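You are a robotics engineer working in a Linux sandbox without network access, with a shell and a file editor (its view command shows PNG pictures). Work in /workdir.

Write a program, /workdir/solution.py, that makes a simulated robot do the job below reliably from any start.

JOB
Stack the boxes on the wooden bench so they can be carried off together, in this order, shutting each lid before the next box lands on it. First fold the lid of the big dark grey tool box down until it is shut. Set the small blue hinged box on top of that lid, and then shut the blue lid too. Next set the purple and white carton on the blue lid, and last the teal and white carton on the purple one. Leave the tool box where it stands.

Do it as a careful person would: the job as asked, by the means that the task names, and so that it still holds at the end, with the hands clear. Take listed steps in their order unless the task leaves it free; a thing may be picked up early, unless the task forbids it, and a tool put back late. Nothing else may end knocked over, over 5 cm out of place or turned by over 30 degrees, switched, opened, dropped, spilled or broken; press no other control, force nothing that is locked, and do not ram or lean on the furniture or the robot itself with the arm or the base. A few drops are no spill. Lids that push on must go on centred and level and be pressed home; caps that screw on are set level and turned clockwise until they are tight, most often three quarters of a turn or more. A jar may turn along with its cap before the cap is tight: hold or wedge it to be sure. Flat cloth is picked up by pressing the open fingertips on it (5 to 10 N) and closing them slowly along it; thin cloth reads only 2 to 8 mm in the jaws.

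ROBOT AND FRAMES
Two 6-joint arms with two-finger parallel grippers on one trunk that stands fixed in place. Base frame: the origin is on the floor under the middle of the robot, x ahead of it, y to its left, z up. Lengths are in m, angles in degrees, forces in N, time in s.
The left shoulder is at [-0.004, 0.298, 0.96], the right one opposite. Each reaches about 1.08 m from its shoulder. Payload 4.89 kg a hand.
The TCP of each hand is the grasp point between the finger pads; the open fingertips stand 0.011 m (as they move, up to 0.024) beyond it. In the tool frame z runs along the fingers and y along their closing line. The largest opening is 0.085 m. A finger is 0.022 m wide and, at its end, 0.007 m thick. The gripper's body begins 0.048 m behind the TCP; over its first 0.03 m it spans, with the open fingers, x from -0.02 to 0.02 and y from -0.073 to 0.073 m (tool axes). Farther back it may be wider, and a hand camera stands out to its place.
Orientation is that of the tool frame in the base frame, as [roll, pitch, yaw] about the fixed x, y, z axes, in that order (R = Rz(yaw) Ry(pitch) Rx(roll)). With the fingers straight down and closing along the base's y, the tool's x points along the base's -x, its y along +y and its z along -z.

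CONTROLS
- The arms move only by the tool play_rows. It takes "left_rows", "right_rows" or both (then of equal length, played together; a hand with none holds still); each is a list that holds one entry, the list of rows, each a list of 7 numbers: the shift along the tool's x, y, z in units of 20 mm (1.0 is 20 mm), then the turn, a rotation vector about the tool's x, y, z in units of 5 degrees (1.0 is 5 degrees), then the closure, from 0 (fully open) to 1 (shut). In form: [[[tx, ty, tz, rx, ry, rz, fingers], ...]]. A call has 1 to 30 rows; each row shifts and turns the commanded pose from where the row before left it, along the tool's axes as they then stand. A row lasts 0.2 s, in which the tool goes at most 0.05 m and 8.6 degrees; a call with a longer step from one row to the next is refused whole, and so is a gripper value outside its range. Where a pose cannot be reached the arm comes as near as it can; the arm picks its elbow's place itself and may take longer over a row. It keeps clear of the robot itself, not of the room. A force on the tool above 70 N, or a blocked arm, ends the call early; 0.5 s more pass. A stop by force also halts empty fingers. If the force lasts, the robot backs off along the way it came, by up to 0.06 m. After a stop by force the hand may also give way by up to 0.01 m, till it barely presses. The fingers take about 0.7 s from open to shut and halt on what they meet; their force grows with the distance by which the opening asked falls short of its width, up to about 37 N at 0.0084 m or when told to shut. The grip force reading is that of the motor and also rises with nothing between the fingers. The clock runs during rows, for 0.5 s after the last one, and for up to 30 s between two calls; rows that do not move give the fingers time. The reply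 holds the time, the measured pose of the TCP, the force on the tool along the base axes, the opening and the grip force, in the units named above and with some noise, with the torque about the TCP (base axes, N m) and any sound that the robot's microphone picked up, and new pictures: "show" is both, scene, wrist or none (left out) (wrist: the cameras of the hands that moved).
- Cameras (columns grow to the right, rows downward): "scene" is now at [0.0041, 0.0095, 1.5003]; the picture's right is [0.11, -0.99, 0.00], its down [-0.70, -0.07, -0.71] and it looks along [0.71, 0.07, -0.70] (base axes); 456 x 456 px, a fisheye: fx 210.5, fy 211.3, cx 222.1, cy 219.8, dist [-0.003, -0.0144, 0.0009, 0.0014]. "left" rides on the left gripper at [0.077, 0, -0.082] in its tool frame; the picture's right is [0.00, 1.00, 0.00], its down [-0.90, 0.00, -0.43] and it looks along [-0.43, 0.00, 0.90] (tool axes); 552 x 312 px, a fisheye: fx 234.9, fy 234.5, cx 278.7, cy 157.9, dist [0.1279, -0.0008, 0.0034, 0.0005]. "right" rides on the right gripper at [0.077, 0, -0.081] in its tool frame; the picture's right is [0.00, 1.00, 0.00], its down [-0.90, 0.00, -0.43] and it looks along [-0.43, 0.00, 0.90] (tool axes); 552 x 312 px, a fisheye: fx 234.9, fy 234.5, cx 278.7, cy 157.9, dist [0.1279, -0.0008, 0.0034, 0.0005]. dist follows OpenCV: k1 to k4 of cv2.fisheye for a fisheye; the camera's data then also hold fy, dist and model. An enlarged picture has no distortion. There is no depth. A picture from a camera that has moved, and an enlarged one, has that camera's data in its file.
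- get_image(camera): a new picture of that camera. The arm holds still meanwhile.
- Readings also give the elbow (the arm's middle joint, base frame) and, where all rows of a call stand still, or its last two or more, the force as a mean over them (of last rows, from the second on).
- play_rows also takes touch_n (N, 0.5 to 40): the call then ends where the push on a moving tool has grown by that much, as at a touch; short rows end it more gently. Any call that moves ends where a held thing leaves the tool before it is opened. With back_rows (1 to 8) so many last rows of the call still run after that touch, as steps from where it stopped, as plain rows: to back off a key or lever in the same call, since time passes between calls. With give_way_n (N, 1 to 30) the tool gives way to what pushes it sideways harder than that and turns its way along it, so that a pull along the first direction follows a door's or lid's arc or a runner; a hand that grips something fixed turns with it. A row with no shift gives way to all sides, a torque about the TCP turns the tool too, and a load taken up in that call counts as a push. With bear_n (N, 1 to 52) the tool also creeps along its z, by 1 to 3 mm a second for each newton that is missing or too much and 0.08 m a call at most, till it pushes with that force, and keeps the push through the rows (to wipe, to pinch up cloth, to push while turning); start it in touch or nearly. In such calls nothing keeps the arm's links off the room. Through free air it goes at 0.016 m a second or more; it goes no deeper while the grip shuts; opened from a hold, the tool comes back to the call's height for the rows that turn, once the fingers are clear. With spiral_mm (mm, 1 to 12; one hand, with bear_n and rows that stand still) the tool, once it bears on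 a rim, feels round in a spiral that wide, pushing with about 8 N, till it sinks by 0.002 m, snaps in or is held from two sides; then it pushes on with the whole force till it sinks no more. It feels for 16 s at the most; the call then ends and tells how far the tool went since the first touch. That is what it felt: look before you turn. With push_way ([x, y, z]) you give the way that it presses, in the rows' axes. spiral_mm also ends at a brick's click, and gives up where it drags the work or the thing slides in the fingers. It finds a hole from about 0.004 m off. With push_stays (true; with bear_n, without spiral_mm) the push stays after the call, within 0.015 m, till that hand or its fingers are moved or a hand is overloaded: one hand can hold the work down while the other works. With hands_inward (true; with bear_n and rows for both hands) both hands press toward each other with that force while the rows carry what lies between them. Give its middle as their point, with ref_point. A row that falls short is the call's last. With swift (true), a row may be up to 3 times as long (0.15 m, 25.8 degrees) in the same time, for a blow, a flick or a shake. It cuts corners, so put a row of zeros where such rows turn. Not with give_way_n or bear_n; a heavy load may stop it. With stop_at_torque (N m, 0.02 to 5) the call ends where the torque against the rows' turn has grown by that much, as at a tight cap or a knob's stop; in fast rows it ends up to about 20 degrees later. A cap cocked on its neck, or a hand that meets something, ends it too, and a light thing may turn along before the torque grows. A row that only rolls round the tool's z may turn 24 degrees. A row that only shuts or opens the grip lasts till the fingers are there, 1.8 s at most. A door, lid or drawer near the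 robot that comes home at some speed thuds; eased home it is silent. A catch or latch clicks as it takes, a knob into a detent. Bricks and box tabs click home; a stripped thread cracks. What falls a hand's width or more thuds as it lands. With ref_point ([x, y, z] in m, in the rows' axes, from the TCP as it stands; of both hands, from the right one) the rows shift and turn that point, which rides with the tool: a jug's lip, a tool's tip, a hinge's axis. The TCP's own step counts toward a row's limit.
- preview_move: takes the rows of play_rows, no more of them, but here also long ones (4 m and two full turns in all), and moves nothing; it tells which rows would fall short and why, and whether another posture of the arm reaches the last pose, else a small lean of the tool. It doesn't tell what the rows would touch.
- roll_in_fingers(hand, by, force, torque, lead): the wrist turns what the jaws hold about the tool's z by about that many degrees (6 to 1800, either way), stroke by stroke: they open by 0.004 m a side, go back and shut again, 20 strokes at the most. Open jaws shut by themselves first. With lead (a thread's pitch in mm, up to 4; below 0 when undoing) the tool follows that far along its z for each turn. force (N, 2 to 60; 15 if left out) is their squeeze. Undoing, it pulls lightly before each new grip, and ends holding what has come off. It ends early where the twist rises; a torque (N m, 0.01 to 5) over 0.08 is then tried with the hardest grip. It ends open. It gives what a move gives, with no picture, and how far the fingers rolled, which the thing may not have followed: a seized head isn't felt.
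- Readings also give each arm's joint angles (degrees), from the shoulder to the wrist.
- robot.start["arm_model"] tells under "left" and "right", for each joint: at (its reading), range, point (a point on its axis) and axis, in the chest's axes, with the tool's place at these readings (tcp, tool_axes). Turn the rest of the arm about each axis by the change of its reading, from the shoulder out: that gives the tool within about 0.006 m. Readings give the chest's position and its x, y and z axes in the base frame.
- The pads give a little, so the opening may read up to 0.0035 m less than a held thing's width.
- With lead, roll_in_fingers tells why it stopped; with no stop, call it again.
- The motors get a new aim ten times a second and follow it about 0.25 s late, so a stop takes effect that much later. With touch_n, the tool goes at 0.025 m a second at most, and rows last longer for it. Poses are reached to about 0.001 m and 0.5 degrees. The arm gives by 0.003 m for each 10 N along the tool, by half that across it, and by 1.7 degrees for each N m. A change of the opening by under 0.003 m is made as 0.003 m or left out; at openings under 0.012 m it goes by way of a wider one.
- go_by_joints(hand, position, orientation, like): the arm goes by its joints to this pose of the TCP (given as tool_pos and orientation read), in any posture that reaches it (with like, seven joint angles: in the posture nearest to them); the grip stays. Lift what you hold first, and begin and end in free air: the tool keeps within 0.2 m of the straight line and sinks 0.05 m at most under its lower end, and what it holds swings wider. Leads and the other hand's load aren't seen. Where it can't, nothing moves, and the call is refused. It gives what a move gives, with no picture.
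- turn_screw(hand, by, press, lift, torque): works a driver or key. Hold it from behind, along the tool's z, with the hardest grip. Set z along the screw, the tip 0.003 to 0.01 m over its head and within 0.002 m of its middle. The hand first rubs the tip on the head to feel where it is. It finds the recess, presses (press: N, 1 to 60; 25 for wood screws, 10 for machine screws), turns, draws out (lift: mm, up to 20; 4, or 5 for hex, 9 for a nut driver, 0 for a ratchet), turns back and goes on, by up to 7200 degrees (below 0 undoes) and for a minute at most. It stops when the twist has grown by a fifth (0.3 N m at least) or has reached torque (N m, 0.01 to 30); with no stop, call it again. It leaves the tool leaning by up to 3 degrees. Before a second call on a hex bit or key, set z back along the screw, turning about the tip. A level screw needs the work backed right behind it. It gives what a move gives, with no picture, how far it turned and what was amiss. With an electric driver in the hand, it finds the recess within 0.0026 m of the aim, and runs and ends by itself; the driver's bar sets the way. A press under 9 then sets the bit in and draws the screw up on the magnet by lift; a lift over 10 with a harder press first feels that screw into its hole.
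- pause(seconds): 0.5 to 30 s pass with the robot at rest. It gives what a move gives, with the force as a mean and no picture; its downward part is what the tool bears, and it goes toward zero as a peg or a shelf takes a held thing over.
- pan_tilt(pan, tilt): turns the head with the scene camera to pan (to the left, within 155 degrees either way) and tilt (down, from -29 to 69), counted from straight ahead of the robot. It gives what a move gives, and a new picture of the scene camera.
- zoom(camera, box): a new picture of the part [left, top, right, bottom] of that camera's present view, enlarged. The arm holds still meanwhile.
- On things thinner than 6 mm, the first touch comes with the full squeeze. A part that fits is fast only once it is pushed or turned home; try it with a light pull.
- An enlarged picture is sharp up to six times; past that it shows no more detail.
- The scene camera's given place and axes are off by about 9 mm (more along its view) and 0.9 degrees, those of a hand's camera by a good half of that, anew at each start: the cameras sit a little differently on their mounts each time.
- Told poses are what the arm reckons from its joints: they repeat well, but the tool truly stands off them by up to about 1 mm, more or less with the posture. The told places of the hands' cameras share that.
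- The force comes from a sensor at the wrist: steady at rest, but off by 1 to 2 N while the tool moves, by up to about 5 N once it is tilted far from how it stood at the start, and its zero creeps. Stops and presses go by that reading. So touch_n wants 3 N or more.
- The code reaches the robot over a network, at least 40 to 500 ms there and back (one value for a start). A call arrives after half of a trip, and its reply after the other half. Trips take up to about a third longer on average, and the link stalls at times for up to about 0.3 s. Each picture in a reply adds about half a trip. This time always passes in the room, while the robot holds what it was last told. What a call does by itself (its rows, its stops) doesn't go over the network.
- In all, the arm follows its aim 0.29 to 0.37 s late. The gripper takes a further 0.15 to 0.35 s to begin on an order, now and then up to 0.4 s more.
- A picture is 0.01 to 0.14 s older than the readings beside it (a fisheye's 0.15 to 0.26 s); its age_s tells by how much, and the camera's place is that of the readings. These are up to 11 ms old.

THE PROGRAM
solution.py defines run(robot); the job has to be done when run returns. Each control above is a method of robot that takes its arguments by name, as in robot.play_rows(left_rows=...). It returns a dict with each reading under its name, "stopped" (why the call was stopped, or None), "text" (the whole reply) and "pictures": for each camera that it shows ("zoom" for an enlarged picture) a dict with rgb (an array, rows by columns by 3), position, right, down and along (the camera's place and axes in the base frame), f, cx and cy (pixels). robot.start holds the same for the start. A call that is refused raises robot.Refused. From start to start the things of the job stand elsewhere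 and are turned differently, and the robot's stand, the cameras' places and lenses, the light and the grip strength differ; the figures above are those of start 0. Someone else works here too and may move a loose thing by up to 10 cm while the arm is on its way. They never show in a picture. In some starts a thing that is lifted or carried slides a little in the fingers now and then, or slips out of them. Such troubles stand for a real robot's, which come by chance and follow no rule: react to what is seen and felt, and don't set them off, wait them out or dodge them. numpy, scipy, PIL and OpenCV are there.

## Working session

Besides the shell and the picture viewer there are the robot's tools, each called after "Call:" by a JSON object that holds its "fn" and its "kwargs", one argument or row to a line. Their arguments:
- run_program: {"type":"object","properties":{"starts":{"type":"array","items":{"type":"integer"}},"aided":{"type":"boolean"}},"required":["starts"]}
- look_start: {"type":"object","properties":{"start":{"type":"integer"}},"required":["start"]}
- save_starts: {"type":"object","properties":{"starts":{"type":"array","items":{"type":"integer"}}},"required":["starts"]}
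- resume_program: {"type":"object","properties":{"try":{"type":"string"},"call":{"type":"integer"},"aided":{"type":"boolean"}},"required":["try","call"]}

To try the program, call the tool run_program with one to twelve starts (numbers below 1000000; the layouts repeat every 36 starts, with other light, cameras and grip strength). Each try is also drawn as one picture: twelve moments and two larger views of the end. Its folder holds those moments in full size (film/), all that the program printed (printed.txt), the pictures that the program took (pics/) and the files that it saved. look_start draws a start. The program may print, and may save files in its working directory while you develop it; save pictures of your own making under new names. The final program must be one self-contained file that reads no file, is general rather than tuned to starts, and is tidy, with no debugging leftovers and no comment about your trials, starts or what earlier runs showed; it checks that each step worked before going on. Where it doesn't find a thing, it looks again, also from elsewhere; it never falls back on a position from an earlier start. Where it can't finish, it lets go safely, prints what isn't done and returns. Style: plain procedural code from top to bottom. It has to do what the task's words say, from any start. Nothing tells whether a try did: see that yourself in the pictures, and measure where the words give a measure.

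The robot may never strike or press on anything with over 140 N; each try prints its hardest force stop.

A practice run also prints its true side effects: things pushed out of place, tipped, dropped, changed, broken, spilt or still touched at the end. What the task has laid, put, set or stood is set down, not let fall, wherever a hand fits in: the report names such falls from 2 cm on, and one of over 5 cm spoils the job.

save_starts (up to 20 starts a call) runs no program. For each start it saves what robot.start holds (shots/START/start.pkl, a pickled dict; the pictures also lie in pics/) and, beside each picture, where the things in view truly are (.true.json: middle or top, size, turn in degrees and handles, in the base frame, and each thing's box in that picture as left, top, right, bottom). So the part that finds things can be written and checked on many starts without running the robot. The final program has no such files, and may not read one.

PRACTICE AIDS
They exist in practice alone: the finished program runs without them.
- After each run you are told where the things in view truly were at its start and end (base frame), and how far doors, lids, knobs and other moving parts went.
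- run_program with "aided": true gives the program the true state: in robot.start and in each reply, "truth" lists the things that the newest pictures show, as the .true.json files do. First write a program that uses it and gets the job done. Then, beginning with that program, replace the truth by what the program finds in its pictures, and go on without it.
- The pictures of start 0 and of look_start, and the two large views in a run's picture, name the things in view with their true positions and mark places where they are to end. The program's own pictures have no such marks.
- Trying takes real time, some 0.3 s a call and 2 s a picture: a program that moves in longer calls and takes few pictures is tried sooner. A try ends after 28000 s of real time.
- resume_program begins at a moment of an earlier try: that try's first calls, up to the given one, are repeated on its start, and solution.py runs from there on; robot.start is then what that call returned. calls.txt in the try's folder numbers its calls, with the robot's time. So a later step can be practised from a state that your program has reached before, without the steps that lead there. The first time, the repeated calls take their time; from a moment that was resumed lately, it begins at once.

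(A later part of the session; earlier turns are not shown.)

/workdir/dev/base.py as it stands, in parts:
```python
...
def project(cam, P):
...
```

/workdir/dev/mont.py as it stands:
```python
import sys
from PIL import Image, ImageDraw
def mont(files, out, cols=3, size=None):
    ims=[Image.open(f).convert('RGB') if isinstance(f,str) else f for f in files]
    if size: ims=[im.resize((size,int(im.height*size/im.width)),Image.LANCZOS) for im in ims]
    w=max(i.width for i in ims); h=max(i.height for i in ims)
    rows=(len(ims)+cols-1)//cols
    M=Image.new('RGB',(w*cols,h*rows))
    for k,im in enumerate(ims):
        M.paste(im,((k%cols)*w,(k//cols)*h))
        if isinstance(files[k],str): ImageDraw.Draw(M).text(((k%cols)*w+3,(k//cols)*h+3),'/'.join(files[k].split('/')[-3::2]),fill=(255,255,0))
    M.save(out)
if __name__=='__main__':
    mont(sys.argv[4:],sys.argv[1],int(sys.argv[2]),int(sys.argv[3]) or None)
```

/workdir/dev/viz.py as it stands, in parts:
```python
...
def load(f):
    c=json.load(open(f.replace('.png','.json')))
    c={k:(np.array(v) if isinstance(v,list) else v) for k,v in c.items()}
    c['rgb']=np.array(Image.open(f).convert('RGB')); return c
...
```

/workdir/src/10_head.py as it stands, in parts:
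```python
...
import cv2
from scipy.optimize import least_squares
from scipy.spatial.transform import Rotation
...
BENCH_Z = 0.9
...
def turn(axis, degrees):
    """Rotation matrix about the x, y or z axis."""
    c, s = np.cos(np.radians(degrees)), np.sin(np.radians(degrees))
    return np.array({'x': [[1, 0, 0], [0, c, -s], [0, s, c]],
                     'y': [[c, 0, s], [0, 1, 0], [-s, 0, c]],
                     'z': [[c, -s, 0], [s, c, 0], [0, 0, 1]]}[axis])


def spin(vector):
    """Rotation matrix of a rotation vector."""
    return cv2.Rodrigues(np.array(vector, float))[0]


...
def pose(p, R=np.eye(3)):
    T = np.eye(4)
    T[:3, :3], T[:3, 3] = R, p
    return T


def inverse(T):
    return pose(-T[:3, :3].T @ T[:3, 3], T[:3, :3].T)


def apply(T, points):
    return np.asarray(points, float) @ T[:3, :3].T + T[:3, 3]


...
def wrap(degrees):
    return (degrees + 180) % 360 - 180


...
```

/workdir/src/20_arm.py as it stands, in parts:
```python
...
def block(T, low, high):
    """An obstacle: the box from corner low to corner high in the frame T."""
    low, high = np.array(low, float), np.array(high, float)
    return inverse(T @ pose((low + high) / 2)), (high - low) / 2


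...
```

```bash
cd /workdir && cat > dev/off.py <<'EOF'
import pickle,glob,json,sys,numpy as np,cv2
from PIL import Image, ImageDraw
def logs(pat):
    for f in sorted(glob.glob(pat+'/log.pkl')):
        yield f.split('/')[1],pickle.load(open(f,'rb'))
def tr(e): return {t['name']:t for t in (e['truth'] or [])}
def alltruth(L):
    T={}
    for e in L: T.update(tr(e))
    return T
EOF
python3 - <<'EOF'
import sys; sys.path.insert(0,'dev')
from off import *
exec(open('dev/base.py').read())
for name,L in logs('runs/01[12]_*'):
    T=alltruth(L); out=name
    z=[e for e in L if e['tag']=='zoom']
    for e,n in ((z[2],'lunch box'),(z[0],'staple carton'),(z[0],'anchor carton'),(L[-1],'staple carton'),(L[-1],'anchor carton')):
        p=e['pic']; uv=project(p,T[n]['centre'])[0].astype(int); r=14
        hsv=cv2.cvtColor(p['rgb'],cv2.COLOR_RGB2HSV_FULL)[max(0,uv[1]-r):uv[1]+r,max(0,uv[0]-r):uv[0]+r].reshape(-1,3).astype(float)
        hsv=hsv[(hsv[:,1]>80)&(hsv[:,0]>100)]
        out+=' | '+('%d-%d s%d v%d'%(*np.percentile(hsv[:,0]*360/256,[5,95]),*np.median(hsv[:,1:],0)) if len(hsv)>40 else '-')
    p=z[2]['pic']; hsv=cv2.cvtColor(p['rgb'],cv2.COLOR_RGB2HSV_FULL).astype(float); h=hsv[...,0]*360/256
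    m=(h>80)&(h<175)&(hsv[...,1]>80)&(hsv[...,2]>30)
    out+=' green %d-%d'%tuple(np.percentile(h[m],[2,98]))
    print(out)
EOF
```

```text
011_start0 | 217-222 s120 v84 | 270-281 s106 v120 | 161-172 s144 v130 | 270-277 s112 v104 | 164-172 s136 v114 green 88-120
011_start1 | 222-225 s130 v117 | 268-279 s110 v95 | - | 271-277 s106 v123 | 163-175 s152 v56 green 98-127
011_start2 | 220-222 s143 v142 | 260-262 s118 v144 | 172-180 s155 v127 | 264-267 s99 v174 | 174-178 s144 v152 green 111-137
012_start13 | 223-226 s147 v146 | 260-264 s132 v130 | 180-187 s154 v95 | 261-265 s111 v137 | 175-182 s159 v109 green 119-142
012_start16 | 222-225 s134 v134 | 267-274 s121 v131 | 167-177 s146 v112 | 268-271 s108 v141 | 171-177 s145 v116 green 95-132
012_start20 | 220-223 s145 v129 | 261-268 s111 v89 | - | 257-261 s121 v108 | 172-181 s150 v55 green 109-135
012_start22 | 219-222 s112 v106 | 267-277 s112 v132 | 162-174 s140 v114 | 257-261 s108 v159 | 171-180 s148 v132 green 92-133
012_start27 | 222-225 s135 v140 | 267-277 s113 v123 | - | 264-270 s115 v123 | 161-177 s135 v42 green 97-133
012_start28 | 222-223 s150 v134 | 258-262 s125 v102 | - | 261-267 s122 v137 | 171-181 s152 v61 green 119-142
012_start29 | 222-225 s139 v120 | 265-272 s115 v93 | - | 260-262 s123 v126 | 174-180 s154 v54 green 105-129
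012_start3 | 222-225 s108 v80 | 267-281 s123 v110 | 167-178 s168 v100 | 270-278 s107 v131 | 167-175 s130 v125 green 98-123
012_start31 | 220-223 s133 v127 | 271-281 s112 v127 | 160-172 s134 v102 | 274-278 s104 v128 | 162-172 s152 v116 green 88-119
012_start35 | 220-225 s140 v117 | 262-271 s115 v101 | 167-181 s138 v89 | 265-271 s118 v123 | 170-181 s159 v96 green 102-133
012_start6 | 222-226 s125 v127 | 275-289 s100 v81 | - | 267-274 s108 v133 | - green 90-123
012_start9 | 222-225 s139 v122 | 264-272 s114 v111 | - | 262-268 s119 v138 | 174-181 s152 v63 green 102-127
```

```bash
cd /workdir && python3 - <<'EOF'
import sys; sys.path.insert(0,'dev')
from off import *
exec(open('dev/base.py').read())
from mont import mont
ims=[]
for name,L in logs('runs/01[12]_*'):
    T=alltruth(L)
    z=[e for e in L if e['tag']=='zoom']
    for e,n in ((z[0],'staple carton'),(z[0],'anchor carton'),(L[-1],'staple carton'),(L[-1],'anchor carton')):
        p=e['pic']; u,v=project(p,T[n]['centre'])[0].astype(int); r=48 if e['tag']=='zoom' else 60
        im=Image.fromarray(p['rgb']).crop((u-r,v-r,u+r,v+r)).resize((150,150),Image.LANCZOS)
        ImageDraw.Draw(im).text((2,2),'%s %d'%(name[9:],T[n]['yaw']),fill=(255,0,0)); ims.append(im)
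mont(ims,'pics/m.png',12)
EOF
```

```text
(no output)
```

View /workdir/pics/m.png

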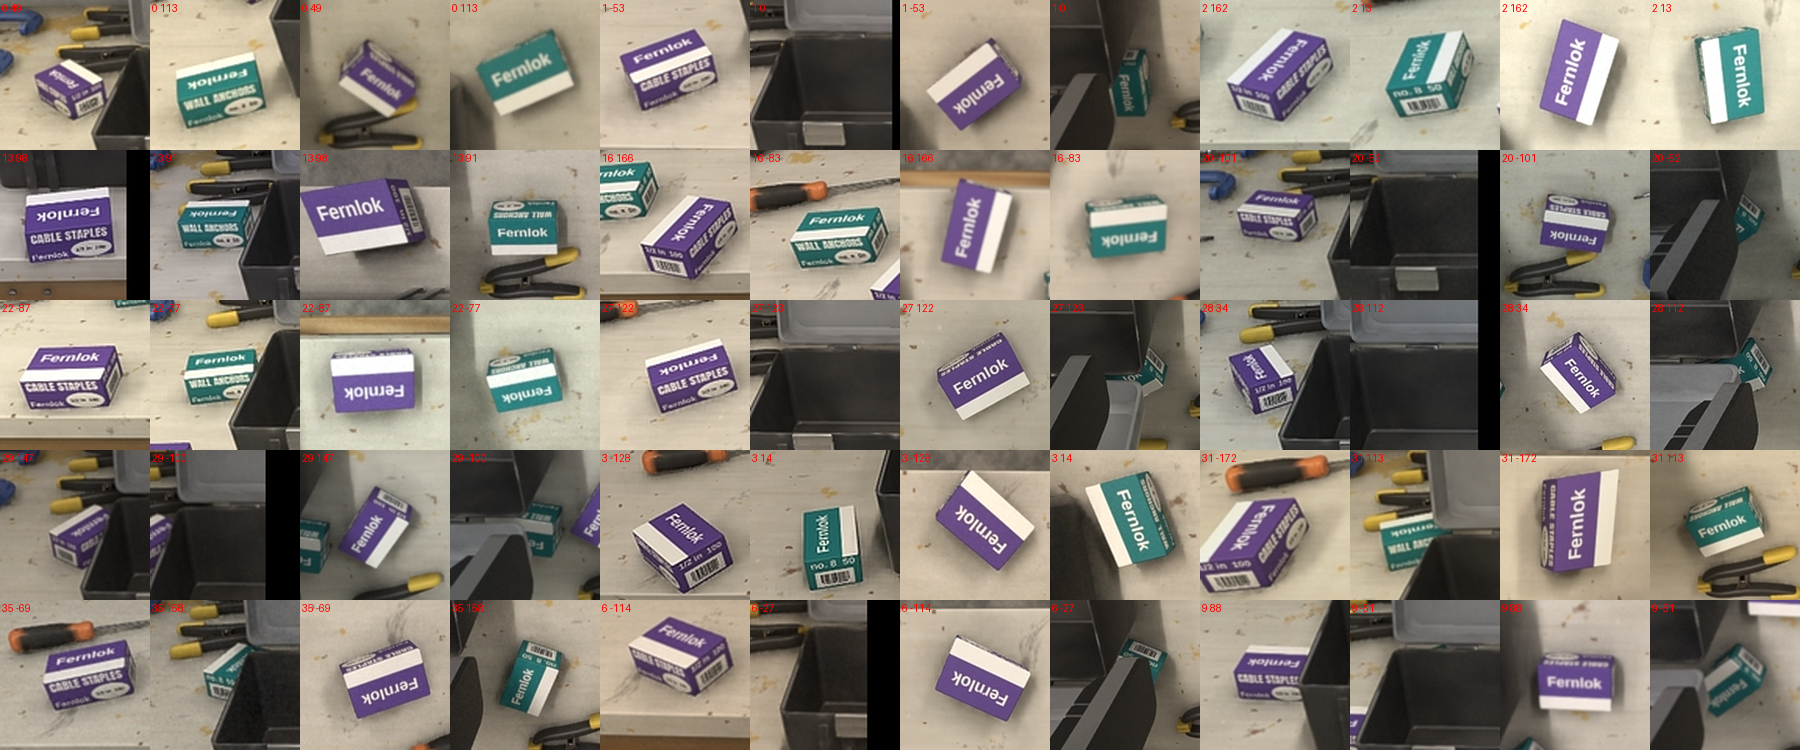

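```bash
cd /workdir && cat > dev/fing.py <<'EOF'
import sys; sys.path.insert(0,'dev')
from off import *
exec(open('src/10_head.py').read())
from scipy.ndimage import map_coordinates
from mont import mont
def cam(p): return pose(p['position'],np.column_stack([p['right'],p['down'],p['along']]))
data=[]
for name,L in logs('runs/01[12]_*'):
    for e in L:
        if e['tag'].startswith('fingers'):
            h=e['tag'][8:]; p=e['pic']; g=cv2.GaussianBlur(p['rgb'].mean(2).astype(np.float32),(0,0),1.0)
            wall=np.median(g[300:450,200:350]); dark=(g<0.62*wall).astype(np.uint8); dark[:230]=0
            d=cv2.distanceTransform(1-dark,cv2.DIST_L2,0)-cv2.distanceTransform(dark,cv2.DIST_L2,0)
            d=cv2.GaussianBlur(d,(0,0),1.0)
            data.append((name,h,p,inverse(e['tool'][h])@cam(p),d,e['w'][h],wall))
print([ (np.round(x[3][:3,3],4).tolist(),x[5],int(x[6])) for x in data[:6]])
def outline(m,w=0.085):
    hx,tip,th,y0=m
    pts=[]
    for s in (1,-1):
        y=w/2+y0
        pts+=[[-hx,s*y,tip-b] for b in (0.010,0.017,0.024,0.031)]
        pts+=[[x,s*y,tip] for x in (-0.004,0,0.004)]
        pts+=[[hx-0.002,s*(y+k),tip] for k in (0.002,0.0035,0.005)]
        pts+=[[hx,s*(y+0.0075),tip-th-b] for b in (0.0,0.002)]
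    return np.array(pts)
def proj(p,C,P):
    q=apply(inverse(C),P); return q[:,:2]/q[:,2:]*p['f']+[p['cx'],p['cy']]
def res(x,e,m):
    C=x[3]@pose(e[:3],spin(e[3:])); uv=proj(x[2],C,outline(m))
    return map_coordinates(x[4],uv.T[::-1],order=1,mode='nearest')
SIG=np.array([.003,.003,.004,.005,.005,.005])
if __name__=='__main__':
    m0=np.array([0.011,0.011,0.003,0])
    def f(v):
        m=v[:4]; E=v[4:].reshape(-1,6)*SIG
        return np.concatenate([np.concatenate([res(x,e,m)/0.7 for x,e in zip(data,E)]),v[4:],[(m[2]-0.003)*1e4]])
    from scipy.sparse import lil_matrix
    r=least_squares(f,np.r_[m0,np.zeros(6*len(data))],x_scale=np.r_[[1e-3]*4,np.ones(6*len(data))],diff_step=None,max_nfev=30)
    m=r.x[:4]; E=r.x[4:].reshape(-1,6)*SIG
    print(m); print('mean',E.mean(0)*1000,'sd',E.std(0)*1000)
    R=np.array([res(x,e,m) for x,e in zip(data,E)]); print(np.round(R.mean(0),1)); print(np.round(R.std(0),1))
    ims=[]
    for x,e in list(zip(data,E))[:4]:
        im=Image.fromarray(np.clip(x[2]['rgb']*1.4,0,255).astype(np.uint8)).resize((1104,1104)); d=ImageDraw.Draw(im)
        for u,v in (proj(x[2],x[3]@pose(e[:3],spin(e[3:])),outline(m))+.5)*2: d.ellipse([u-2,v-2,u+2,v+2],fill='red')
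        ims.append(im.crop((0,540,1104,1104)))
    mont(ims,'pics/m.png',2,800)
EOF
python3 dev/fing.py
```

```text
[([0.0764, 0.0002, -0.081], 0.085, 151), ([0.0764, -0.0004, -0.0829], 0.085, 139), ([0.0766, -0.0003, -0.0811], 0.0851, 154), ([0.0762, -0.0003, -0.0828], 0.0851, 191), ([0.0768, 0.0001, -0.0821], 0.0851, 212), ([0.076, -0.0002, -0.0814], 0.0851, 193)]
[0.01063888 0.02183225 0.00333897 0.00066021]
mean [-0.48927243 -5.50822344  7.41479626  1.42458792 -1.26551206  1.13064946] sd [3.86485237 3.30360029 6.75391023 3.78236098 3.74501205 4.84398356]
[ 0.   0.1 -0.   0.2  0.5  0.6  0.6 -0.8 -0.7 -0.6  1.5  1.1  0.1 -0.
 -0.1 -0.3  0.7  0.7  0.7 -1.  -0.8 -0.6  1.4  1.1]
[1.6 1.6 1.7 2.3 1.5 1.5 1.5 1.5 2.1 2.2 2.  2.1 0.5 0.5 0.6 0.9 1.6 1.6
 1.6 2.2 2.2 2.3 0.8 0.9]
```

View /workdir/pics/m.png

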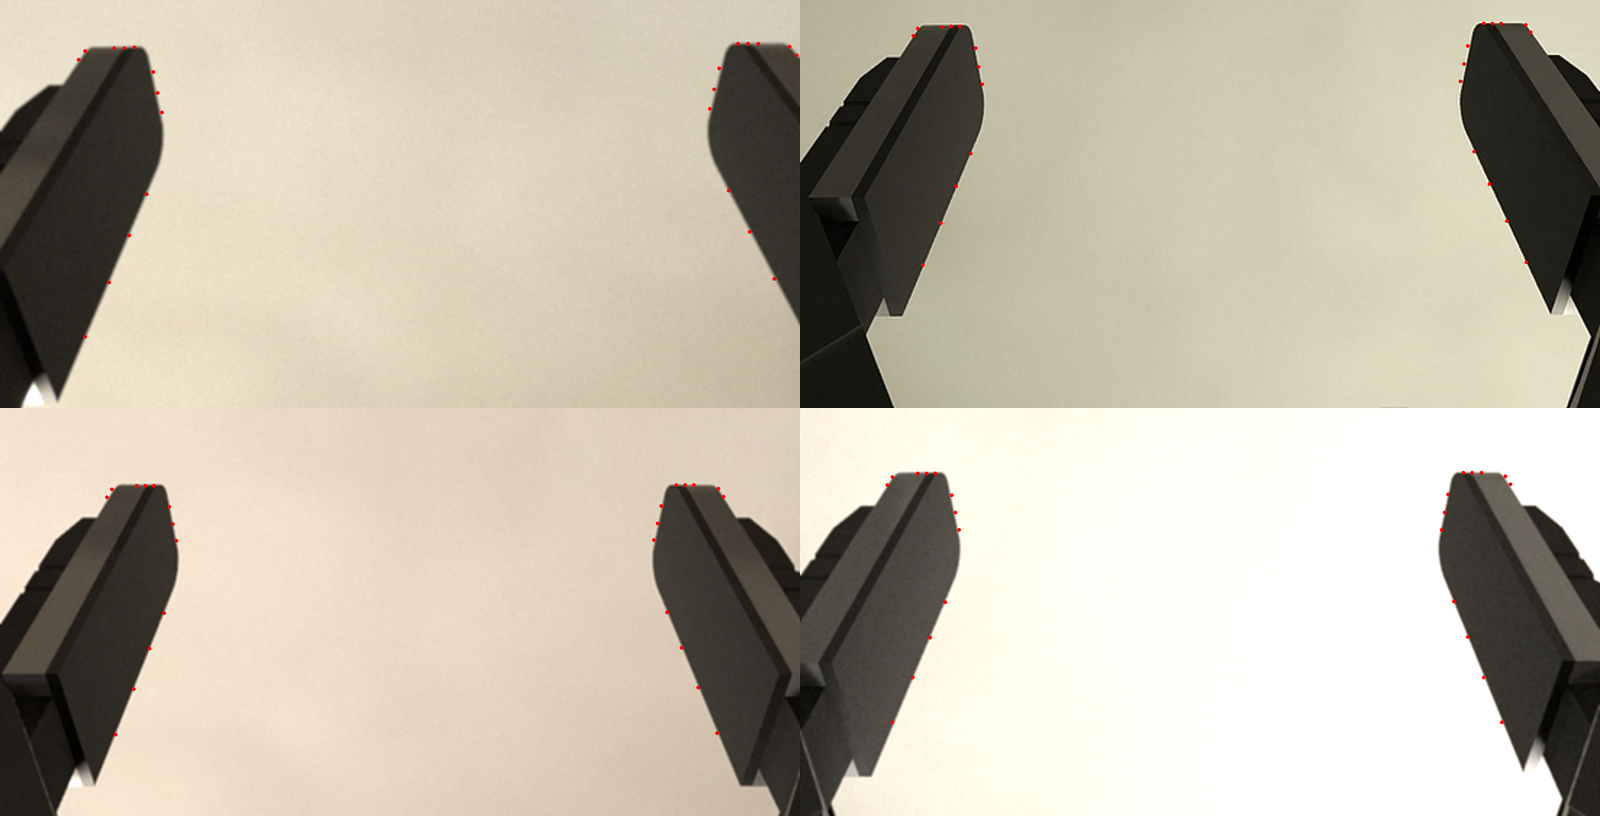

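```bash
cd /workdir && cat > dev/fing2.py <<'EOF'
exec(open('dev/fing.py').read().split("if __name__")[0])
for m in ([0.011,0.011,0.003,0],[0.011,0.0085,0.003,0]):
    E=[];R=[]
    for x in data:
        r=least_squares(lambda v:np.r_[res(x,v*SIG,m)/0.7,v],np.zeros(6),loss='soft_l1',f_scale=2,diff_step=None)
        E.append(r.x*SIG);R.append(res(x,r.x*SIG,m))
    E=np.array(E);R=np.array(R)
    good=np.abs(R).max(1)<3
    print(good.sum(),len(good),[(data[i][0],data[i][1]) for i in np.where(~good)[0]])
    print('mean',np.round(E[good].mean(0)*1000,1),'sd',np.round(E[good].std(0)*1000,1)); print(np.round(R[good].mean(0),1)); print(np.round(R[good].std(0),1))
print(np.round(E*1000,1))
EOF
python3 dev/fing2.py
```

```text
[([0.0764, 0.0002, -0.081], 0.085, 151), ([0.0764, -0.0004, -0.0829], 0.085, 139), ([0.0766, -0.0003, -0.0811], 0.0851, 154), ([0.0762, -0.0003, -0.0828], 0.0851, 191), ([0.0768, 0.0001, -0.0821], 0.0851, 212), ([0.076, -0.0002, -0.0814], 0.0851, 193)]
1 30 [('011_start0', 'left'), ('011_start0', 'right'), ('011_start1', 'left'), ('011_start1', 'right'), ('011_start2', 'left'), ('011_start2', 'right'), ('012_start13', 'left'), ('012_start13', 'right'), ('012_start16', 'left'), ('012_start16', 'right'), ('012_start20', 'left'), ('012_start20', 'right'), ('012_start22', 'left'), ('012_start22', 'right'), ('012_start27', 'left'), ('012_start27', 'right'), ('012_start28', 'left'), ('012_start28', 'right'), ('012_start29', 'left'), ('012_start29', 'right'), ('012_start3', 'left'), ('012_start3', 'right'), ('012_start31', 'left'), ('012_start31', 'right'), ('012_start35', 'left'), ('012_start35', 'right'), ('012_start6', 'right'), ('012_start9', 'left'), ('012_start9', 'right')]
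mean [-2.6 -0.5 -4.9 -1.9 -4.6 -2.3] sd [0. 0. 0. 0. 0. 0.]
[ 1.6  1.7  1.5  1.5 -0.  -0.5 -0.2 -1.3 -0.5 -0.   2.9  2.5  1.4  1.6
  1.7  2.  -0.1  0.1  0.5  0.8  0.8  0.8  3.   2.8]
[0. 0. 0. 0. 0. 0. 0. 0. 0. 0. 0. 0. 0. 0. 0. 0. 0. 0. 0. 0. 0. 0. 0. 0.]
1 30 [('011_start0', 'left'), ('011_start0', 'right'), ('011_start1', 'left'), ('011_start1', 'right'), ('011_start2', 'left'), ('011_start2', 'right'), ('012_start13', 'left'), ('012_start13', 'right'), ('012_start16', 'left'), ('012_start16', 'right'), ('012_start20', 'left'), ('012_start20', 'right'), ('012_start22', 'left'), ('012_start22', 'right'), ('012_start27', 'left'), ('012_start27', 'right'), ('012_start28', 'left'), ('012_start29', 'left'), ('012_start29', 'right'), ('012_start3', 'left'), ('012_start3', 'right'), ('012_start31', 'left'), ('012_start31', 'right'), ('012_start35', 'left'), ('012_start35', 'right'), ('012_start6', 'left'), ('012_start6', 'right'), ('012_start9', 'left'), ('012_start9', 'right')]
mean [ 2.6 -0.7 -3.4  0.7 -2.7  7.2] sd [0. 0. 0. 0. 0. 0.]
[ 1.4  1.7  1.8  1.9 -0.8 -0.6 -0.6 -1.1 -1.  -1.   2.9  2.9  0.7  0.4
  0.  -0.5 -0.1  0.1  0.2  0.5  0.4  0.3  2.8  2.6]
[0. 0. 0. 0. 0. 0. 0. 0. 0. 0. 0. 0. 0. 0. 0. 0. 0. 0. 0. 0. 0. 0. 0. 0.]
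[[-1.1 -0.3  1.9 -0.   0.1  0.1]
 [-1.2  1.6 -2.2  1.6 -2.   2.6]
 [-0.3 -6.3 -4.   0.4 -1.9  0.7]
 [ 2.5 -4.9 -1.9  1.7 -0.9  0. ]
 [-1.5  3.1 -1.   6.4 -4.7 -2.6]
 [ 1.6  3.4  1.2  0.9 -0.4 -1.2]
 [ 2.   0.5  3.9 -0.3  0.6  0. ]
 [-3.3  1.7  2.1 -5.   2.   2.6]
 [ 0.6  1.9 -4.7 -4.9 -2.  -3.6]
 [-0.9 -4.2  2.7 -2.8 -1.8  0.4]
 [ 1.1 -0.3 -1.6  0.8  2.2 -1.7]
 [-0.4 -0.5 -0.2  0.  -0.6  0. ]
 [-2.8 -5.3 -0.5 -0.  -0.1 -0.2]
 [-0.1 -0.2 -3.6  1.3 -0.8 -3.3]
 [-4.4 -2.3  0.1 -5.2  0.6  0.8]
 [-1.   2.9  0.2  0.  -1.   0. ]
 [-0.4 -0.1 -2.  -0.2 -1.7  4.8]
 [ 2.6 -0.7 -3.4  0.7 -2.7  7.2]
 [ 1.8 -0.2  2.9  0.  -0.8 -1.9]
 [-0.1  6.  -3.5  0.6  1.4  5.7]
 [ 0.   0.   0.   0.   0.   0. ]
 [-0.1 -2.7  5.   5.8  1.8  2.5]
 [ 0.7 -0.5 -4.4  2.2  1.3  1.5]
 [ 5.9 -2.8  4.  -4.1 -3.5 -2.6]
 [-7.2  0.3 -0.3  1.7 -2.  -1.3]
 [-0.7 -0.2 -0.4 -0.1  0.5 -0.1]
 [-2.9  0.9 -7.2  1.5 -1.1 -0.5]
 [ 0.   0.   0.   0.   0.   0. ]
 [ 1.4 -2.9 -5.4  2.5  6.2 -1.6]
 [ 2.3 -2.3 -7.   0.5  1.1 -0.5]]
```

```bash
cd /workdir && sed -i 's/d=cv2.GaussianBlur(d,(0,0),1.0)/d=cv2.GaussianBlur(d,(0,0),1.0).astype(float)/; s/s\*(y+0.0075)/s*(y+0.007)/' dev/fing.py && cat > dev/fing2.py <<'EOF'
exec(open('dev/fing.py').read().split("if __name__")[0])
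for m in ([0.011,0.011,0.003,0],[0.011,0.011,0.003,0.0003],[0.0107,0.011,0.003,0.0003]):
    E=[];R=[]
    for x in data:
        r=least_squares(lambda v:np.r_[res(x,v*SIG,m)/0.7,v],np.zeros(6),loss='soft_l1',f_scale=2,diff_step=None)
        E.append(r.x*SIG);R.append(res(x,r.x*SIG,m))
    E=np.array(E);R=np.array(R)
    good=np.abs(R).max(1)<3
    print(good.sum(),len(good),[(data[i][0],data[i][1]) for i in np.where(~good)[0]][:5])
    print('mean',np.round(E[good].mean(0)*1000,1),'sd',np.round(E[good].std(0)*1000,1)); print(np.round(R[good].mean(0),1)); print(np.round(R[good].std(0),1))
EOF
python3 dev/fing2.py
```

```text
[([0.0764, 0.0002, -0.081], 0.085, 151), ([0.0764, -0.0004, -0.0829], 0.085, 139), ([0.0766, -0.0003, -0.0811], 0.0851, 154), ([0.0762, -0.0003, -0.0828], 0.0851, 191), ([0.0768, 0.0001, -0.0821], 0.0851, 212), ([0.076, -0.0002, -0.0814], 0.0851, 193)]
28 30 [('011_start0', 'left'), ('012_start13', 'left')]
mean [-0.5  0.8 -1.9 15.   0.1  0.4] sd [3.4 3.  5.3 5.8 3.8 4.9]
[ 1.2  1.   0.7  0.4 -0.3 -0.2 -0.1 -0.2  0.1  0.2  1.7  1.   1.2  0.9
  0.7  0.4 -0.3 -0.2 -0.1 -0.2  0.1  0.2  1.6  0.9]
[0.2 0.1 0.2 0.2 0.2 0.1 0.1 0.3 0.2 0.3 0.3 0.4 0.2 0.2 0.2 0.2 0.2 0.2
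 0.2 0.3 0.2 0.3 0.3 0.5]
28 30 [('011_start0', 'left'), ('012_start13', 'left')]
mean [-0.5  0.2 -2.6 10.7  0.1  0.4] sd [3.4 3.1 5.4 4.8 3.8 4.8]
[ 1.   0.8  0.6  0.3 -0.2 -0.2 -0.1 -0.2  0.   0.2  1.5  0.7  1.   0.7
  0.6  0.3 -0.2 -0.1 -0.1 -0.2  0.1  0.2  1.5  0.7]
[0.2 0.1 0.2 0.2 0.2 0.2 0.1 0.3 0.2 0.4 0.3 0.4 0.2 0.2 0.2 0.3 0.2 0.2
 0.2 0.3 0.2 0.3 0.3 0.5]
28 30 [('011_start0', 'left'), ('012_start13', 'left')]
mean [-0.5 -0.9 -2.3 -0.2  0.1  0.4] sd [3.4 3.2 5.5 3.  4.2 4.8]
[ 0.1  0.1 -0.  -0.1  0.2  0.2  0.2 -0.5 -0.2 -0.1  1.   0.2  0.1  0.
  0.  -0.1  0.2  0.2  0.2 -0.5 -0.2 -0.1  1.   0.1]
[0.2 0.2 0.2 0.2 0.2 0.2 0.2 0.4 0.2 0.4 0.3 0.4 0.2 0.2 0.2 0.3 0.2 0.2
 0.2 0.4 0.2 0.3 0.3 0.5]
```

```bash
cd /workdir && cat > src/15_things.py <<'EOF'


# ---------------------------------------------------------------- the things
# A thing's frame lies in the middle of its foot with z up. A box has its hinge toward +x,
# a carton its length along x and its white stripe toward -y.

TOOL_BOX, BLUE_BOX, PURPLE, TEAL = 'tool box', 'blue box', 'purple carton', 'teal carton'
SIZE = {TOOL_BOX: (0.104, 0.2, 0.123), BLUE_BOX: (0.069, 0.105, 0.043),
        PURPLE: (0.045, 0.03, 0.045), TEAL: (0.045, 0.03, 0.045)}      # half x, half y, height
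HINGE = {TOOL_BOX: (0.106, 0, 0.124), BLUE_BOX: (0.071, 0, 0.044)}
LID_DEPTH = {TOOL_BOX: 0.055, BLUE_BOX: 0.028}
TAPER = {TOOL_BOX: 0.008, BLUE_BOX: 0.004}
LID_OPEN = 105.0
HANDLE = (0.011, 0.085, 0.019)
STRIPE = 0.017


def lid_frame(name, angle):
    """The lid's frame on its hinge: it reaches along -x, and its top faces +z."""
    return pose(HINGE[name], turn('y', angle))


def top_of(name):
    """Height of the flat top of a shut box or a carton."""
    return HINGE[name][2] + LID_DEPTH[name] if name in HINGE else SIZE[name][2]


def ring(half_x, half_y, z, radius=0.0):
    """Points round a level rectangle with rounded corners."""
    return np.array([[sx * (half_x - radius + radius * np.cos(a)), sy * (half_y - radius + radius * np.sin(a)), z]
                     for sx in (1, -1) for sy in (1, -1) for a in np.radians([0, 30, 60, 90] if radius else [0])])


def solids(name, angle=0.0):
    """The thing's convex parts as point sets in its own frame, the lid last."""
    x, y, z = SIZE[name]
    if name not in HINGE:
        return [np.vstack([ring(x, y, 0), ring(x, y, z)])]
    taper, depth, corner = TAPER[name], LID_DEPTH[name], 0.018
    body = np.vstack([ring(x - taper, y - taper, 0, corner), ring(x, y, z, corner)])
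    lid = np.vstack([ring(x, y, 0, corner), ring(x, y, depth - 0.008, corner), ring(x - 0.006, y - 0.006, depth, corner)])
    return [body, apply(lid_frame(name, angle), lid - [HINGE[name][0], 0, 0])]


def blocks_of(name, T, angle=0.0):
    """The thing as obstacles, its body first."""
    x, y, z = SIZE[name]
    found = [block(T, [-x, -y, 0], [x, y, z])]
    if name in HINGE:
        lid, middle, depth = T @ lid_frame(name, angle), -HINGE[name][0], LID_DEPTH[name]
        found.append(block(lid, [middle - x - 0.008, -y, 0], [0, y, depth]))
        if name == TOOL_BOX:
            found.append(block(lid, [middle - HANDLE[0], -HANDLE[1], depth],
                               [middle + HANDLE[0], HANDLE[1], depth + HANDLE[2]]))
    return found
EOF
cat > src/40_see.py <<'EOF'


# ---------------------------------------------------------------- seeing

HUES = {BLUE_BOX: (205, 241), PURPLE: (246, 305), TEAL: (152, 197), 'chest': (80, 148)}


def camera_pose(picture):
    return pose(picture['position'], np.column_stack([picture['right'], picture['down'], picture['along']]))


def project(view, points):
    seen = apply(view['into'], points)
    return seen[..., :2] / np.maximum(seen[..., 2:], 0.01) * view['f'] + view['middle']


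def on_plane(view, pixels, z):
    """Where the lines of sight through the pixels meet the level plane at height z."""
    T = inverse(view['into'])
    flat = (np.array(pixels, float) - view['middle']) / view['f']
    rays = flat @ T[:3, :2].T + T[:3, 2]
    return T[:3, 3] + rays * (z - T[2, 3]) / np.minimum(rays[..., 2:], -0.01)


def view_of(picture, correction):
    rgb = cv2.GaussianBlur(picture['rgb'], (0, 0), 0.8)
    return {'rgb': rgb, 'into': inverse(camera_pose(picture) @ correction), 'f': picture['f'],
            'middle': np.array([picture['cx'], picture['cy']]),
            'hsv': cv2.cvtColor(rgb.astype(np.float32) / 255, cv2.COLOR_RGB2HSV)}


def coloured(view, name):
    """The pixels that have the thing's colour."""
    hue, saturation, value = cv2.split(view['hsv'])
    if name == TOOL_BOX:
        return (value < 0.45 * np.percentile(value, 85)) & (saturation < 0.33)
    low, high = HUES[name]
    return (hue > low) & (hue < high) & (saturation > 0.24) & (saturation * value > 0.035)


def paint(view, parts, cut=()):
    """The outline of convex parts, filled in, less that of the cut ones."""
    canvas = np.zeros(view['rgb'].shape[:2], np.uint8)
    for level, group in ((255, parts), (0, cut)):
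        for points in group:
            corners = (np.clip(project(view, points), -2e4, 2e4) * 16).astype(np.int32)
            cv2.fillConvexPoly(canvas, cv2.convexHull(corners), level, cv2.LINE_AA, 4)
    return canvas


def look_of(name, angle):
    """The parts that show the thing's colour, and the part that does not."""
    parts = solids(name, angle)
    if name == TOOL_BOX:
        return parts[:1], []
    x, y, z = SIZE[name]
    return parts, [] if name == BLUE_BOX else [ring(x, STRIPE / 2, z) + [0, STRIPE / 2 - y, 0]]


def fit(view, mask, hidden, look, place, starts, steps):
    """The values for which place(values) puts the look best on the mask.

    Also returns how well it fits (0 to 1) and what share of it is in sight.
    """
    weights = np.where(mask, 0.65, np.where(hidden, -0.02, -0.35)).astype(np.float32)

    def outline(values):
        T = place(values)
        return paint(view, *([apply(T, points) for points in group] for group in look))

    def cost(values):
        canvas = outline(values)
        x, y, w, h = cv2.boundingRect(canvas)
        return -float(np.vdot(weights[y:y + h, x:x + w], canvas[y:y + h, x:x + w].astype(np.float32)))

    def improve(values, scale, rounds):
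        simplex = np.vstack([values, values + np.diag(steps) * scale])
        return minimize(cost, values, method='Nelder-Mead', options={'initial_simplex': simplex, 'maxfev': rounds}).x

    tries = [improve(np.array(start, float), 1.0, 70) for start in sorted(starts, key=cost)[:6]]
    best = improve(improve(min(tries, key=cost), 0.5, 110), -0.2, 90)
    inside = outline(best) > 127
    near = cv2.dilate(inside.astype(np.uint8), np.ones((31, 31))) > 0
    shown = inside & (mask | ~hidden)
    corners = np.vstack([project(view, apply(place(best), points)) for points in look[0]])
    framed = ((corners > 0) & (corners < mask.shape[::-1])).all(axis=1).mean()
    quality = (inside & mask).sum() / max(1, (shown | (near & mask)).sum())
    return best, quality, framed * shown.sum() / max(1, inside.sum())


def standing(x, y, yaw, z=BENCH_Z):
    return pose([x, y, z], turn('z', yaw))
EOF
sed -i 's/from scipy.optimize import least_squares/from scipy.optimize import least_squares, minimize/' src/10_head.py
cat > dev/v1.py <<'EOF'
import sys,time; sys.path.insert(0,'dev')
from off import *
for f in ('10_head','15_things','20_arm','40_see'): exec(open('src/%s.py'%f).read())
from scipy.ndimage import map_coordinates
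from mont import mont
def pad_outline():
    pts=[]
    for s in (1,-1):
        y=0.0427
        pts+=[[-0.0107,s*y,0.011-b] for b in (0.010,0.017,0.024)]
        pts+=[[x,s*y,0.011] for x in (-0.004,0,0.004)]
        pts+=[[0.0088,s*(y+k),0.011] for k in (0.002,0.0035,0.005)]
    return np.array(pts)
SIG=np.array([.003,.003,.005,.005,.005,.005])
def calib(e,h):
    v=view_of(e['pic'],np.eye(4)); g=v['rgb'].mean(2); P=apply(e['tool'][h],pad_outline())
    wall=np.median(g[300:450,200:350]); dark=(g<0.62*wall).astype(np.uint8)
    d=(cv2.distanceTransform(1-dark,cv2.DIST_L2,0)-cv2.distanceTransform(dark,cv2.DIST_L2,0)).astype(float)
    d=cv2.GaussianBlur(d,(0,0),1.0)
    def C(x): return pose(x[:3]*SIG[:3],spin(x[3:]*SIG[3:]))
    def res(x): return np.r_[map_coordinates(d,project(dict(v,into=inverse(C(x))@v['into']),P).T[::-1],order=1,mode='nearest')/0.7,x]
    r=least_squares(res,np.zeros(6),loss='soft_l1',f_scale=2)
    return C(r.x)
NAME={PURPLE:'staple carton',TEAL:'anchor carton',BLUE_BOX:'lunch box'}
def true_pose(T,n):
    if n==TOOL_BOX:
        p=T['second tool box lid']['pivot']; return np.array([p[0]-0.106,p[1],0])
    t=T[NAME[n]]; return np.array([*t['centre'][:2],t['yaw']+(90 if n==BLUE_BOX else 0)])
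def overlay(v,look,T,size=200,crop=True):
    c=paint(v,*([apply(T,p) for p in g] for g in look)); im=np.clip(v['rgb']*1.25,0,255).astype(np.uint8)
    cs,_=cv2.findContours((c>127).astype(np.uint8),cv2.RETR_LIST,cv2.CHAIN_APPROX_NONE); cv2.drawContours(im,cs,-1,(255,0,0),1)
    x,y,w,h=cv2.boundingRect(c); r=max(w,h)*0.6+8
    im=Image.fromarray(im)
    if crop: im=im.crop((x+w/2-r,y+h/2-r,x+w/2+r,y+h/2+r))
    return im.resize((size,size),Image.LANCZOS)
if __name__=='__main__':
  ims=[];E=[]
  for name,L in logs('runs/01[12]_*'):
    T=alltruth(L); C=calib([e for e in L if e['tag']=='fingers left'][0],'left')
    v=view_of(L[-1]['pic'],C)
    for n in (PURPLE,TEAL):
        t=true_pose(T,n); m=coloured(v,n); t0=time.time()
        hidden=v['hsv'][...,2]<0.3
        b,q,s=fit(v,m,hidden,look_of(n,0),lambda x:standing(*x),[[t[0]+0.01,t[1]-0.01,y] for y in range(0,360,20)],[0.01,0.01,10])
        err=np.r_[(b[:2]-t[:2])*1000,wrap(b[2]-t[2])]
        print(name,n[:4],np.round(err,1),'q %.2f s %.2f'%(q,s),'%.1fs'%(time.time()-t0),np.round(C[:3,3]*1000,1))
        ims.append(overlay(v,look_of(n,0),standing(*b),170))
  mont(ims,'pics/m.png',10)
EOF
python3 dev/v1.py
```

```text
011_start0 purp [ 4.  -0.5 -8.4] q 0.41 s 0.99 0.1s [-3.9  1.  13.2]
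011_start0 teal [-0.2 -1.1  2.2] q 0.65 s 1.00 0.1s [-3.9  1.  13.2]
011_start1 purp [ 2.6 -2.5  1.4] q 0.61 s 0.99 0.1s [-0.8 -6.9 -2.4]
011_start1 teal [-0.2 -7.4  1. ] q 0.66 s 0.58 0.1s [-0.8 -6.9 -2.4]
011_start2 purp [ 0.9  0.  -1.1] q 0.71 s 1.00 0.1s [-1.9  1.4  0.9]
011_start2 teal [ 1.5 -1.1 -0.1] q 0.65 s 1.00 0.1s [-1.9  1.4  0.9]
012_start13 purp [-0.3  1.7  0.2] q 0.66 s 0.98 0.1s [-1.4  2.  17.9]
012_start13 teal [ 2.2 -0.1 -3. ] q 0.61 s 1.00 0.1s [-1.4  2.  17.9]
012_start16 purp [ 4.3 -1.4 -1.1] q 0.65 s 1.00 0.1s [ 0.4  1.6 -2.9]
012_start16 teal [ 0.5 -2.1 -0.2] q 0.51 s 1.00 0.1s [ 0.4  1.6 -2.9]
012_start20 purp [-2.1 -0.9  0.2] q 0.49 s 1.00 0.1s [  2.    1.2 -12.3]
012_start20 teal [ 4.5  4.8 15.4] q 0.74 s 0.33 0.1s [  2.    1.2 -12.3]
012_start22 purp [-3.7 -0.5 -0. ] q 0.62 s 1.00 0.1s [-2.7 -6.8  0.6]
012_start22 teal [-5.8 -1.9 -1.7] q 0.59 s 1.00 0.1s [-2.7 -6.8  0.6]
012_start27 purp [-0.4  2.9  5.8] q 0.64 s 1.00 0.1s [-4.3 -2.7  1.6]
012_start27 teal [-25.7  -8.1 -40.2] q 0.47 s 0.21 0.1s [-4.3 -2.7  1.6]
012_start28 purp [ 1.   0.6 -3. ] q 0.57 s 1.00 0.1s [ -0.4   1.4 -11.9]
012_start28 teal [-38.9   2.6 -89.2] q 0.50 s 0.39 0.1s [ -0.4   1.4 -11.9]
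012_start29 purp [ 5.1 -2.6 -0.7] q 0.61 s 0.92 0.1s [ 1.9 -1.   4.8]
012_start29 teal [16.5 12.6 63. ] q 0.52 s 0.59 0.1s [ 1.9 -1.   4.8]
012_start3 purp [  15.7  -10.1 -179.9] q 0.69 s 1.00 0.1s [-7.4  5.1 -2.3]
012_start3 teal [-0.9 -1.  -0.2] q 0.65 s 1.00 0.1s [-7.4  5.1 -2.3]
012_start31 purp [-4.7  0.7 -0.3] q 0.59 s 1.00 0.1s [ 0.8 -1.7 -2.5]
012_start31 teal [-4.1 -5.5 -4.2] q 0.59 s 0.94 0.1s [ 0.8 -1.7 -2.5]
012_start35 purp [ 1.1 -2.3  0.9] q 0.56 s 1.00 0.1s [-7.  -0.6  1.4]
012_start35 teal [ 3.7 -2.6 -0.3] q 0.65 s 0.96 0.1s [-7.  -0.6  1.4]
012_start6 purp [ 1.1  3.4 -1. ] q 0.67 s 1.00 0.1s [-2.4 -0.2 -5.4]
012_start6 teal [6.6 2.7 0.2] q 0.41 s 0.32 0.1s [-2.4 -0.2 -5.4]
012_start9 purp [ 5.2 -2.  -1.9] q 0.60 s 0.97 0.1s [ 2.4 -3.8 -3.7]
012_start9 teal [3.4 0.9 3.7] q 0.49 s 0.87 0.1s [ 2.4 -3.8 -3.7]
```

View /workdir/pics/m.png

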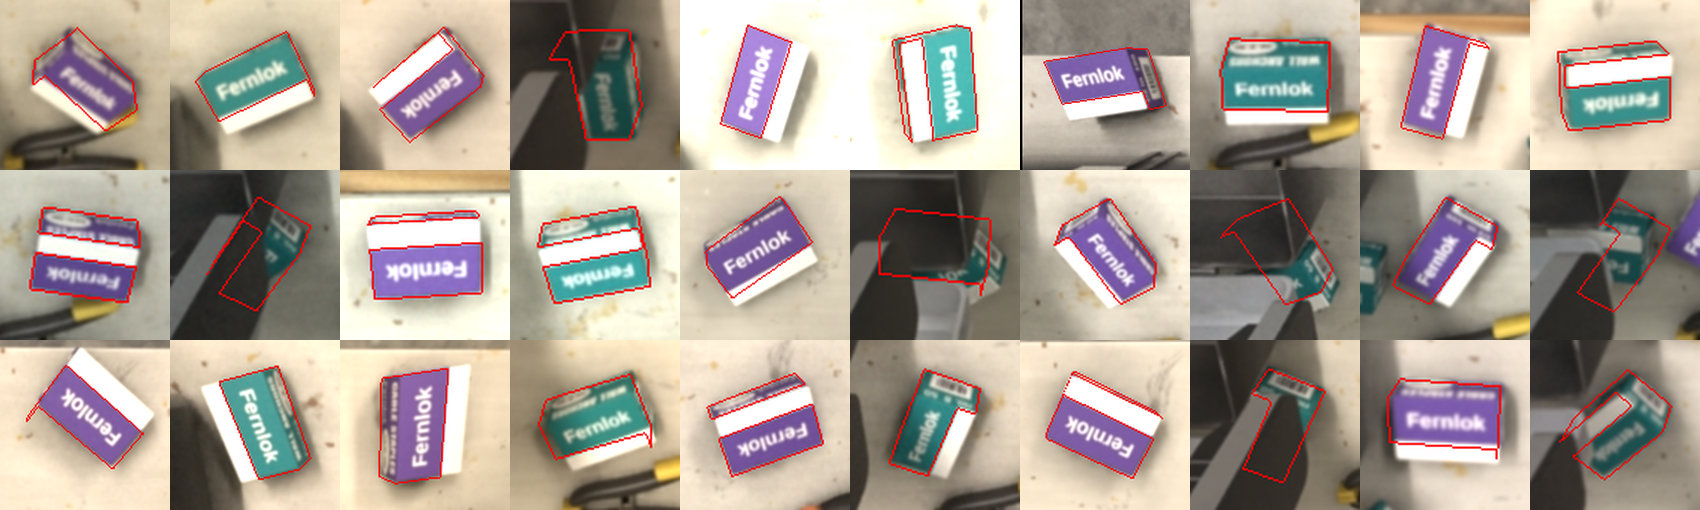

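```bash
cd /workdir && cat > dev/v2.py <<'EOF'
exec(open('dev/v1.py').read().split("if __name__")[0])
ims=[]
for name,L in logs('runs/01[12]_*'):
    T=alltruth(L); z=[e for e in L if e['tag']=='zoom']; out=name
    for n,e in ((TOOL_BOX,z[1]),(BLUE_BOX,z[2])):
        v=view_of(e['pic'],np.eye(4))
        t=true_pose(T,n); m=coloured(v,n); t0=time.time()
        hidden=np.zeros_like(m)
        st=[[t[0]+0.01,t[1]-0.01,y] for y in (range(0,360,20) if n==BLUE_BOX else [0])]
        b,q,s=fit(v,m,hidden,look_of(n,105),lambda x:standing(*x),st,[0.01,0.01,10])
        err=np.r_[(b[:2]-t[:2])*1000,wrap(b[2]-t[2])]
        out+=' | %s q %.2f s %.2f %.1fs'%(np.round(err,1),q,s,time.time()-t0)
        ims.append(overlay(v,look_of(n,105),standing(*b),300))
    v=view_of(z[2]['pic'],np.eye(4)); m=cv2.morphologyEx(coloured(v,'chest').astype(np.uint8),cv2.MORPH_OPEN,np.ones((3,3)))
    P=on_plane(v,np.argwhere(m)[:,::-1],0.9); out+=' chest x %.3f'%np.percentile(P[:,0],0.5)
    v=view_of(z[1]['pic'],np.eye(4)); m=cv2.morphologyEx(coloured(v,'chest').astype(np.uint8),cv2.MORPH_OPEN,np.ones((3,3)))
    P=on_plane(v,np.argwhere(m)[:,::-1],0.9); out+=' %.3f'%np.percentile(P[:,0],0.5)
    print(out)
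mont(ims[:18],'pics/m.png',6)
EOF
python3 dev/v2.py
```

```text
011_start0 | [-17.9  14.1   1.1] q 0.89 s 0.88 0.0s | [ 0.4 18.4  0.9] q 0.86 s 1.00 0.1s chest x 0.977 0.973
011_start1 | [ 8.2  3.3 -1.4] q 0.90 s 1.00 0.0s | [ 2.7 -5.2  2.8] q 0.90 s 1.00 0.1s chest x 0.997 0.999
011_start2 | [10.5 -7.1  0.2] q 0.91 s 0.91 0.0s | [ 20.1 -18.7   0.8] q 0.92 s 1.00 0.1s chest x 0.972 0.968
012_start13 | [7.2 6.6 0.5] q 0.90 s 1.00 0.0s | [19.8 -6.7  1. ] q 0.97 s 1.00 0.1s chest x 1.020 1.017
012_start16 | [-11.3 -10.3   0.7] q 0.88 s 0.91 0.0s | [-1.8 -5.7 -2.4] q 0.93 s 0.90 0.1s chest x 1.039 1.032
012_start20 | [22.2 -5.1 -0.2] q 0.90 s 1.00 0.0s | [ 29.6 -25.4  -0.7] q 0.95 s 1.00 0.1s chest x 1.038 1.035
012_start22 | [-4.2  2.8 -0.4] q 0.91 s 0.88 0.0s | [-6.1 11.7  3.6] q 0.93 s 0.85 0.1s chest x 1.044 1.046
012_start27 | [-0.3 -6.  -0.6] q 0.88 s 0.94 0.0s | [ 1.1  7.6 -1.4] q 0.90 s 1.00 0.1s chest x 0.980 0.980
012_start28 | [-12.4   6.1  -0.9] q 0.91 s 1.00 0.0s | [-8.  -3.2  0.4] q 0.95 s 1.00 0.1s chest x 0.985 0.982
012_start29 | [-14.9  -6.4  -0.9] q 0.87 s 1.00 0.0s | [-11.6   0.5  -4.2] q 0.90 s 1.00 0.1s chest x 0.963 0.962
012_start3 | [-32.6  -2.2  -0.2] q 0.87 s 1.00 0.0s | [-25.4   8.6  -0.9] q 0.87 s 1.00 0.1s chest x 0.944 0.945
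012_start31 | [-34.3   3.3  -2. ] q 0.94 s 0.59 0.0s | [-24.   -6.8  -0.9] q 0.90 s 1.00 0.1s chest x 0.908 0.909
012_start35 | [  7.3 -17.2   0.1] q 0.92 s 1.00 0.0s | [ 19.6 -36.3  -0.6] q 0.91 s 1.00 0.1s chest x 1.069 1.067
012_start6 | [ 23.1 -10.6  -2.3] q 0.91 s 1.00 0.0s | [ 14.7 -14.   -2.1] q 0.94 s 1.00 0.1s chest x 1.010 1.013
012_start9 | [-2.9 -4.3 -1.3] q 0.92 s 1.00 0.0s | [-4.3 -5.8 -1.9] q 0.85 s 1.00 0.1s chest x 1.032 1.035
```

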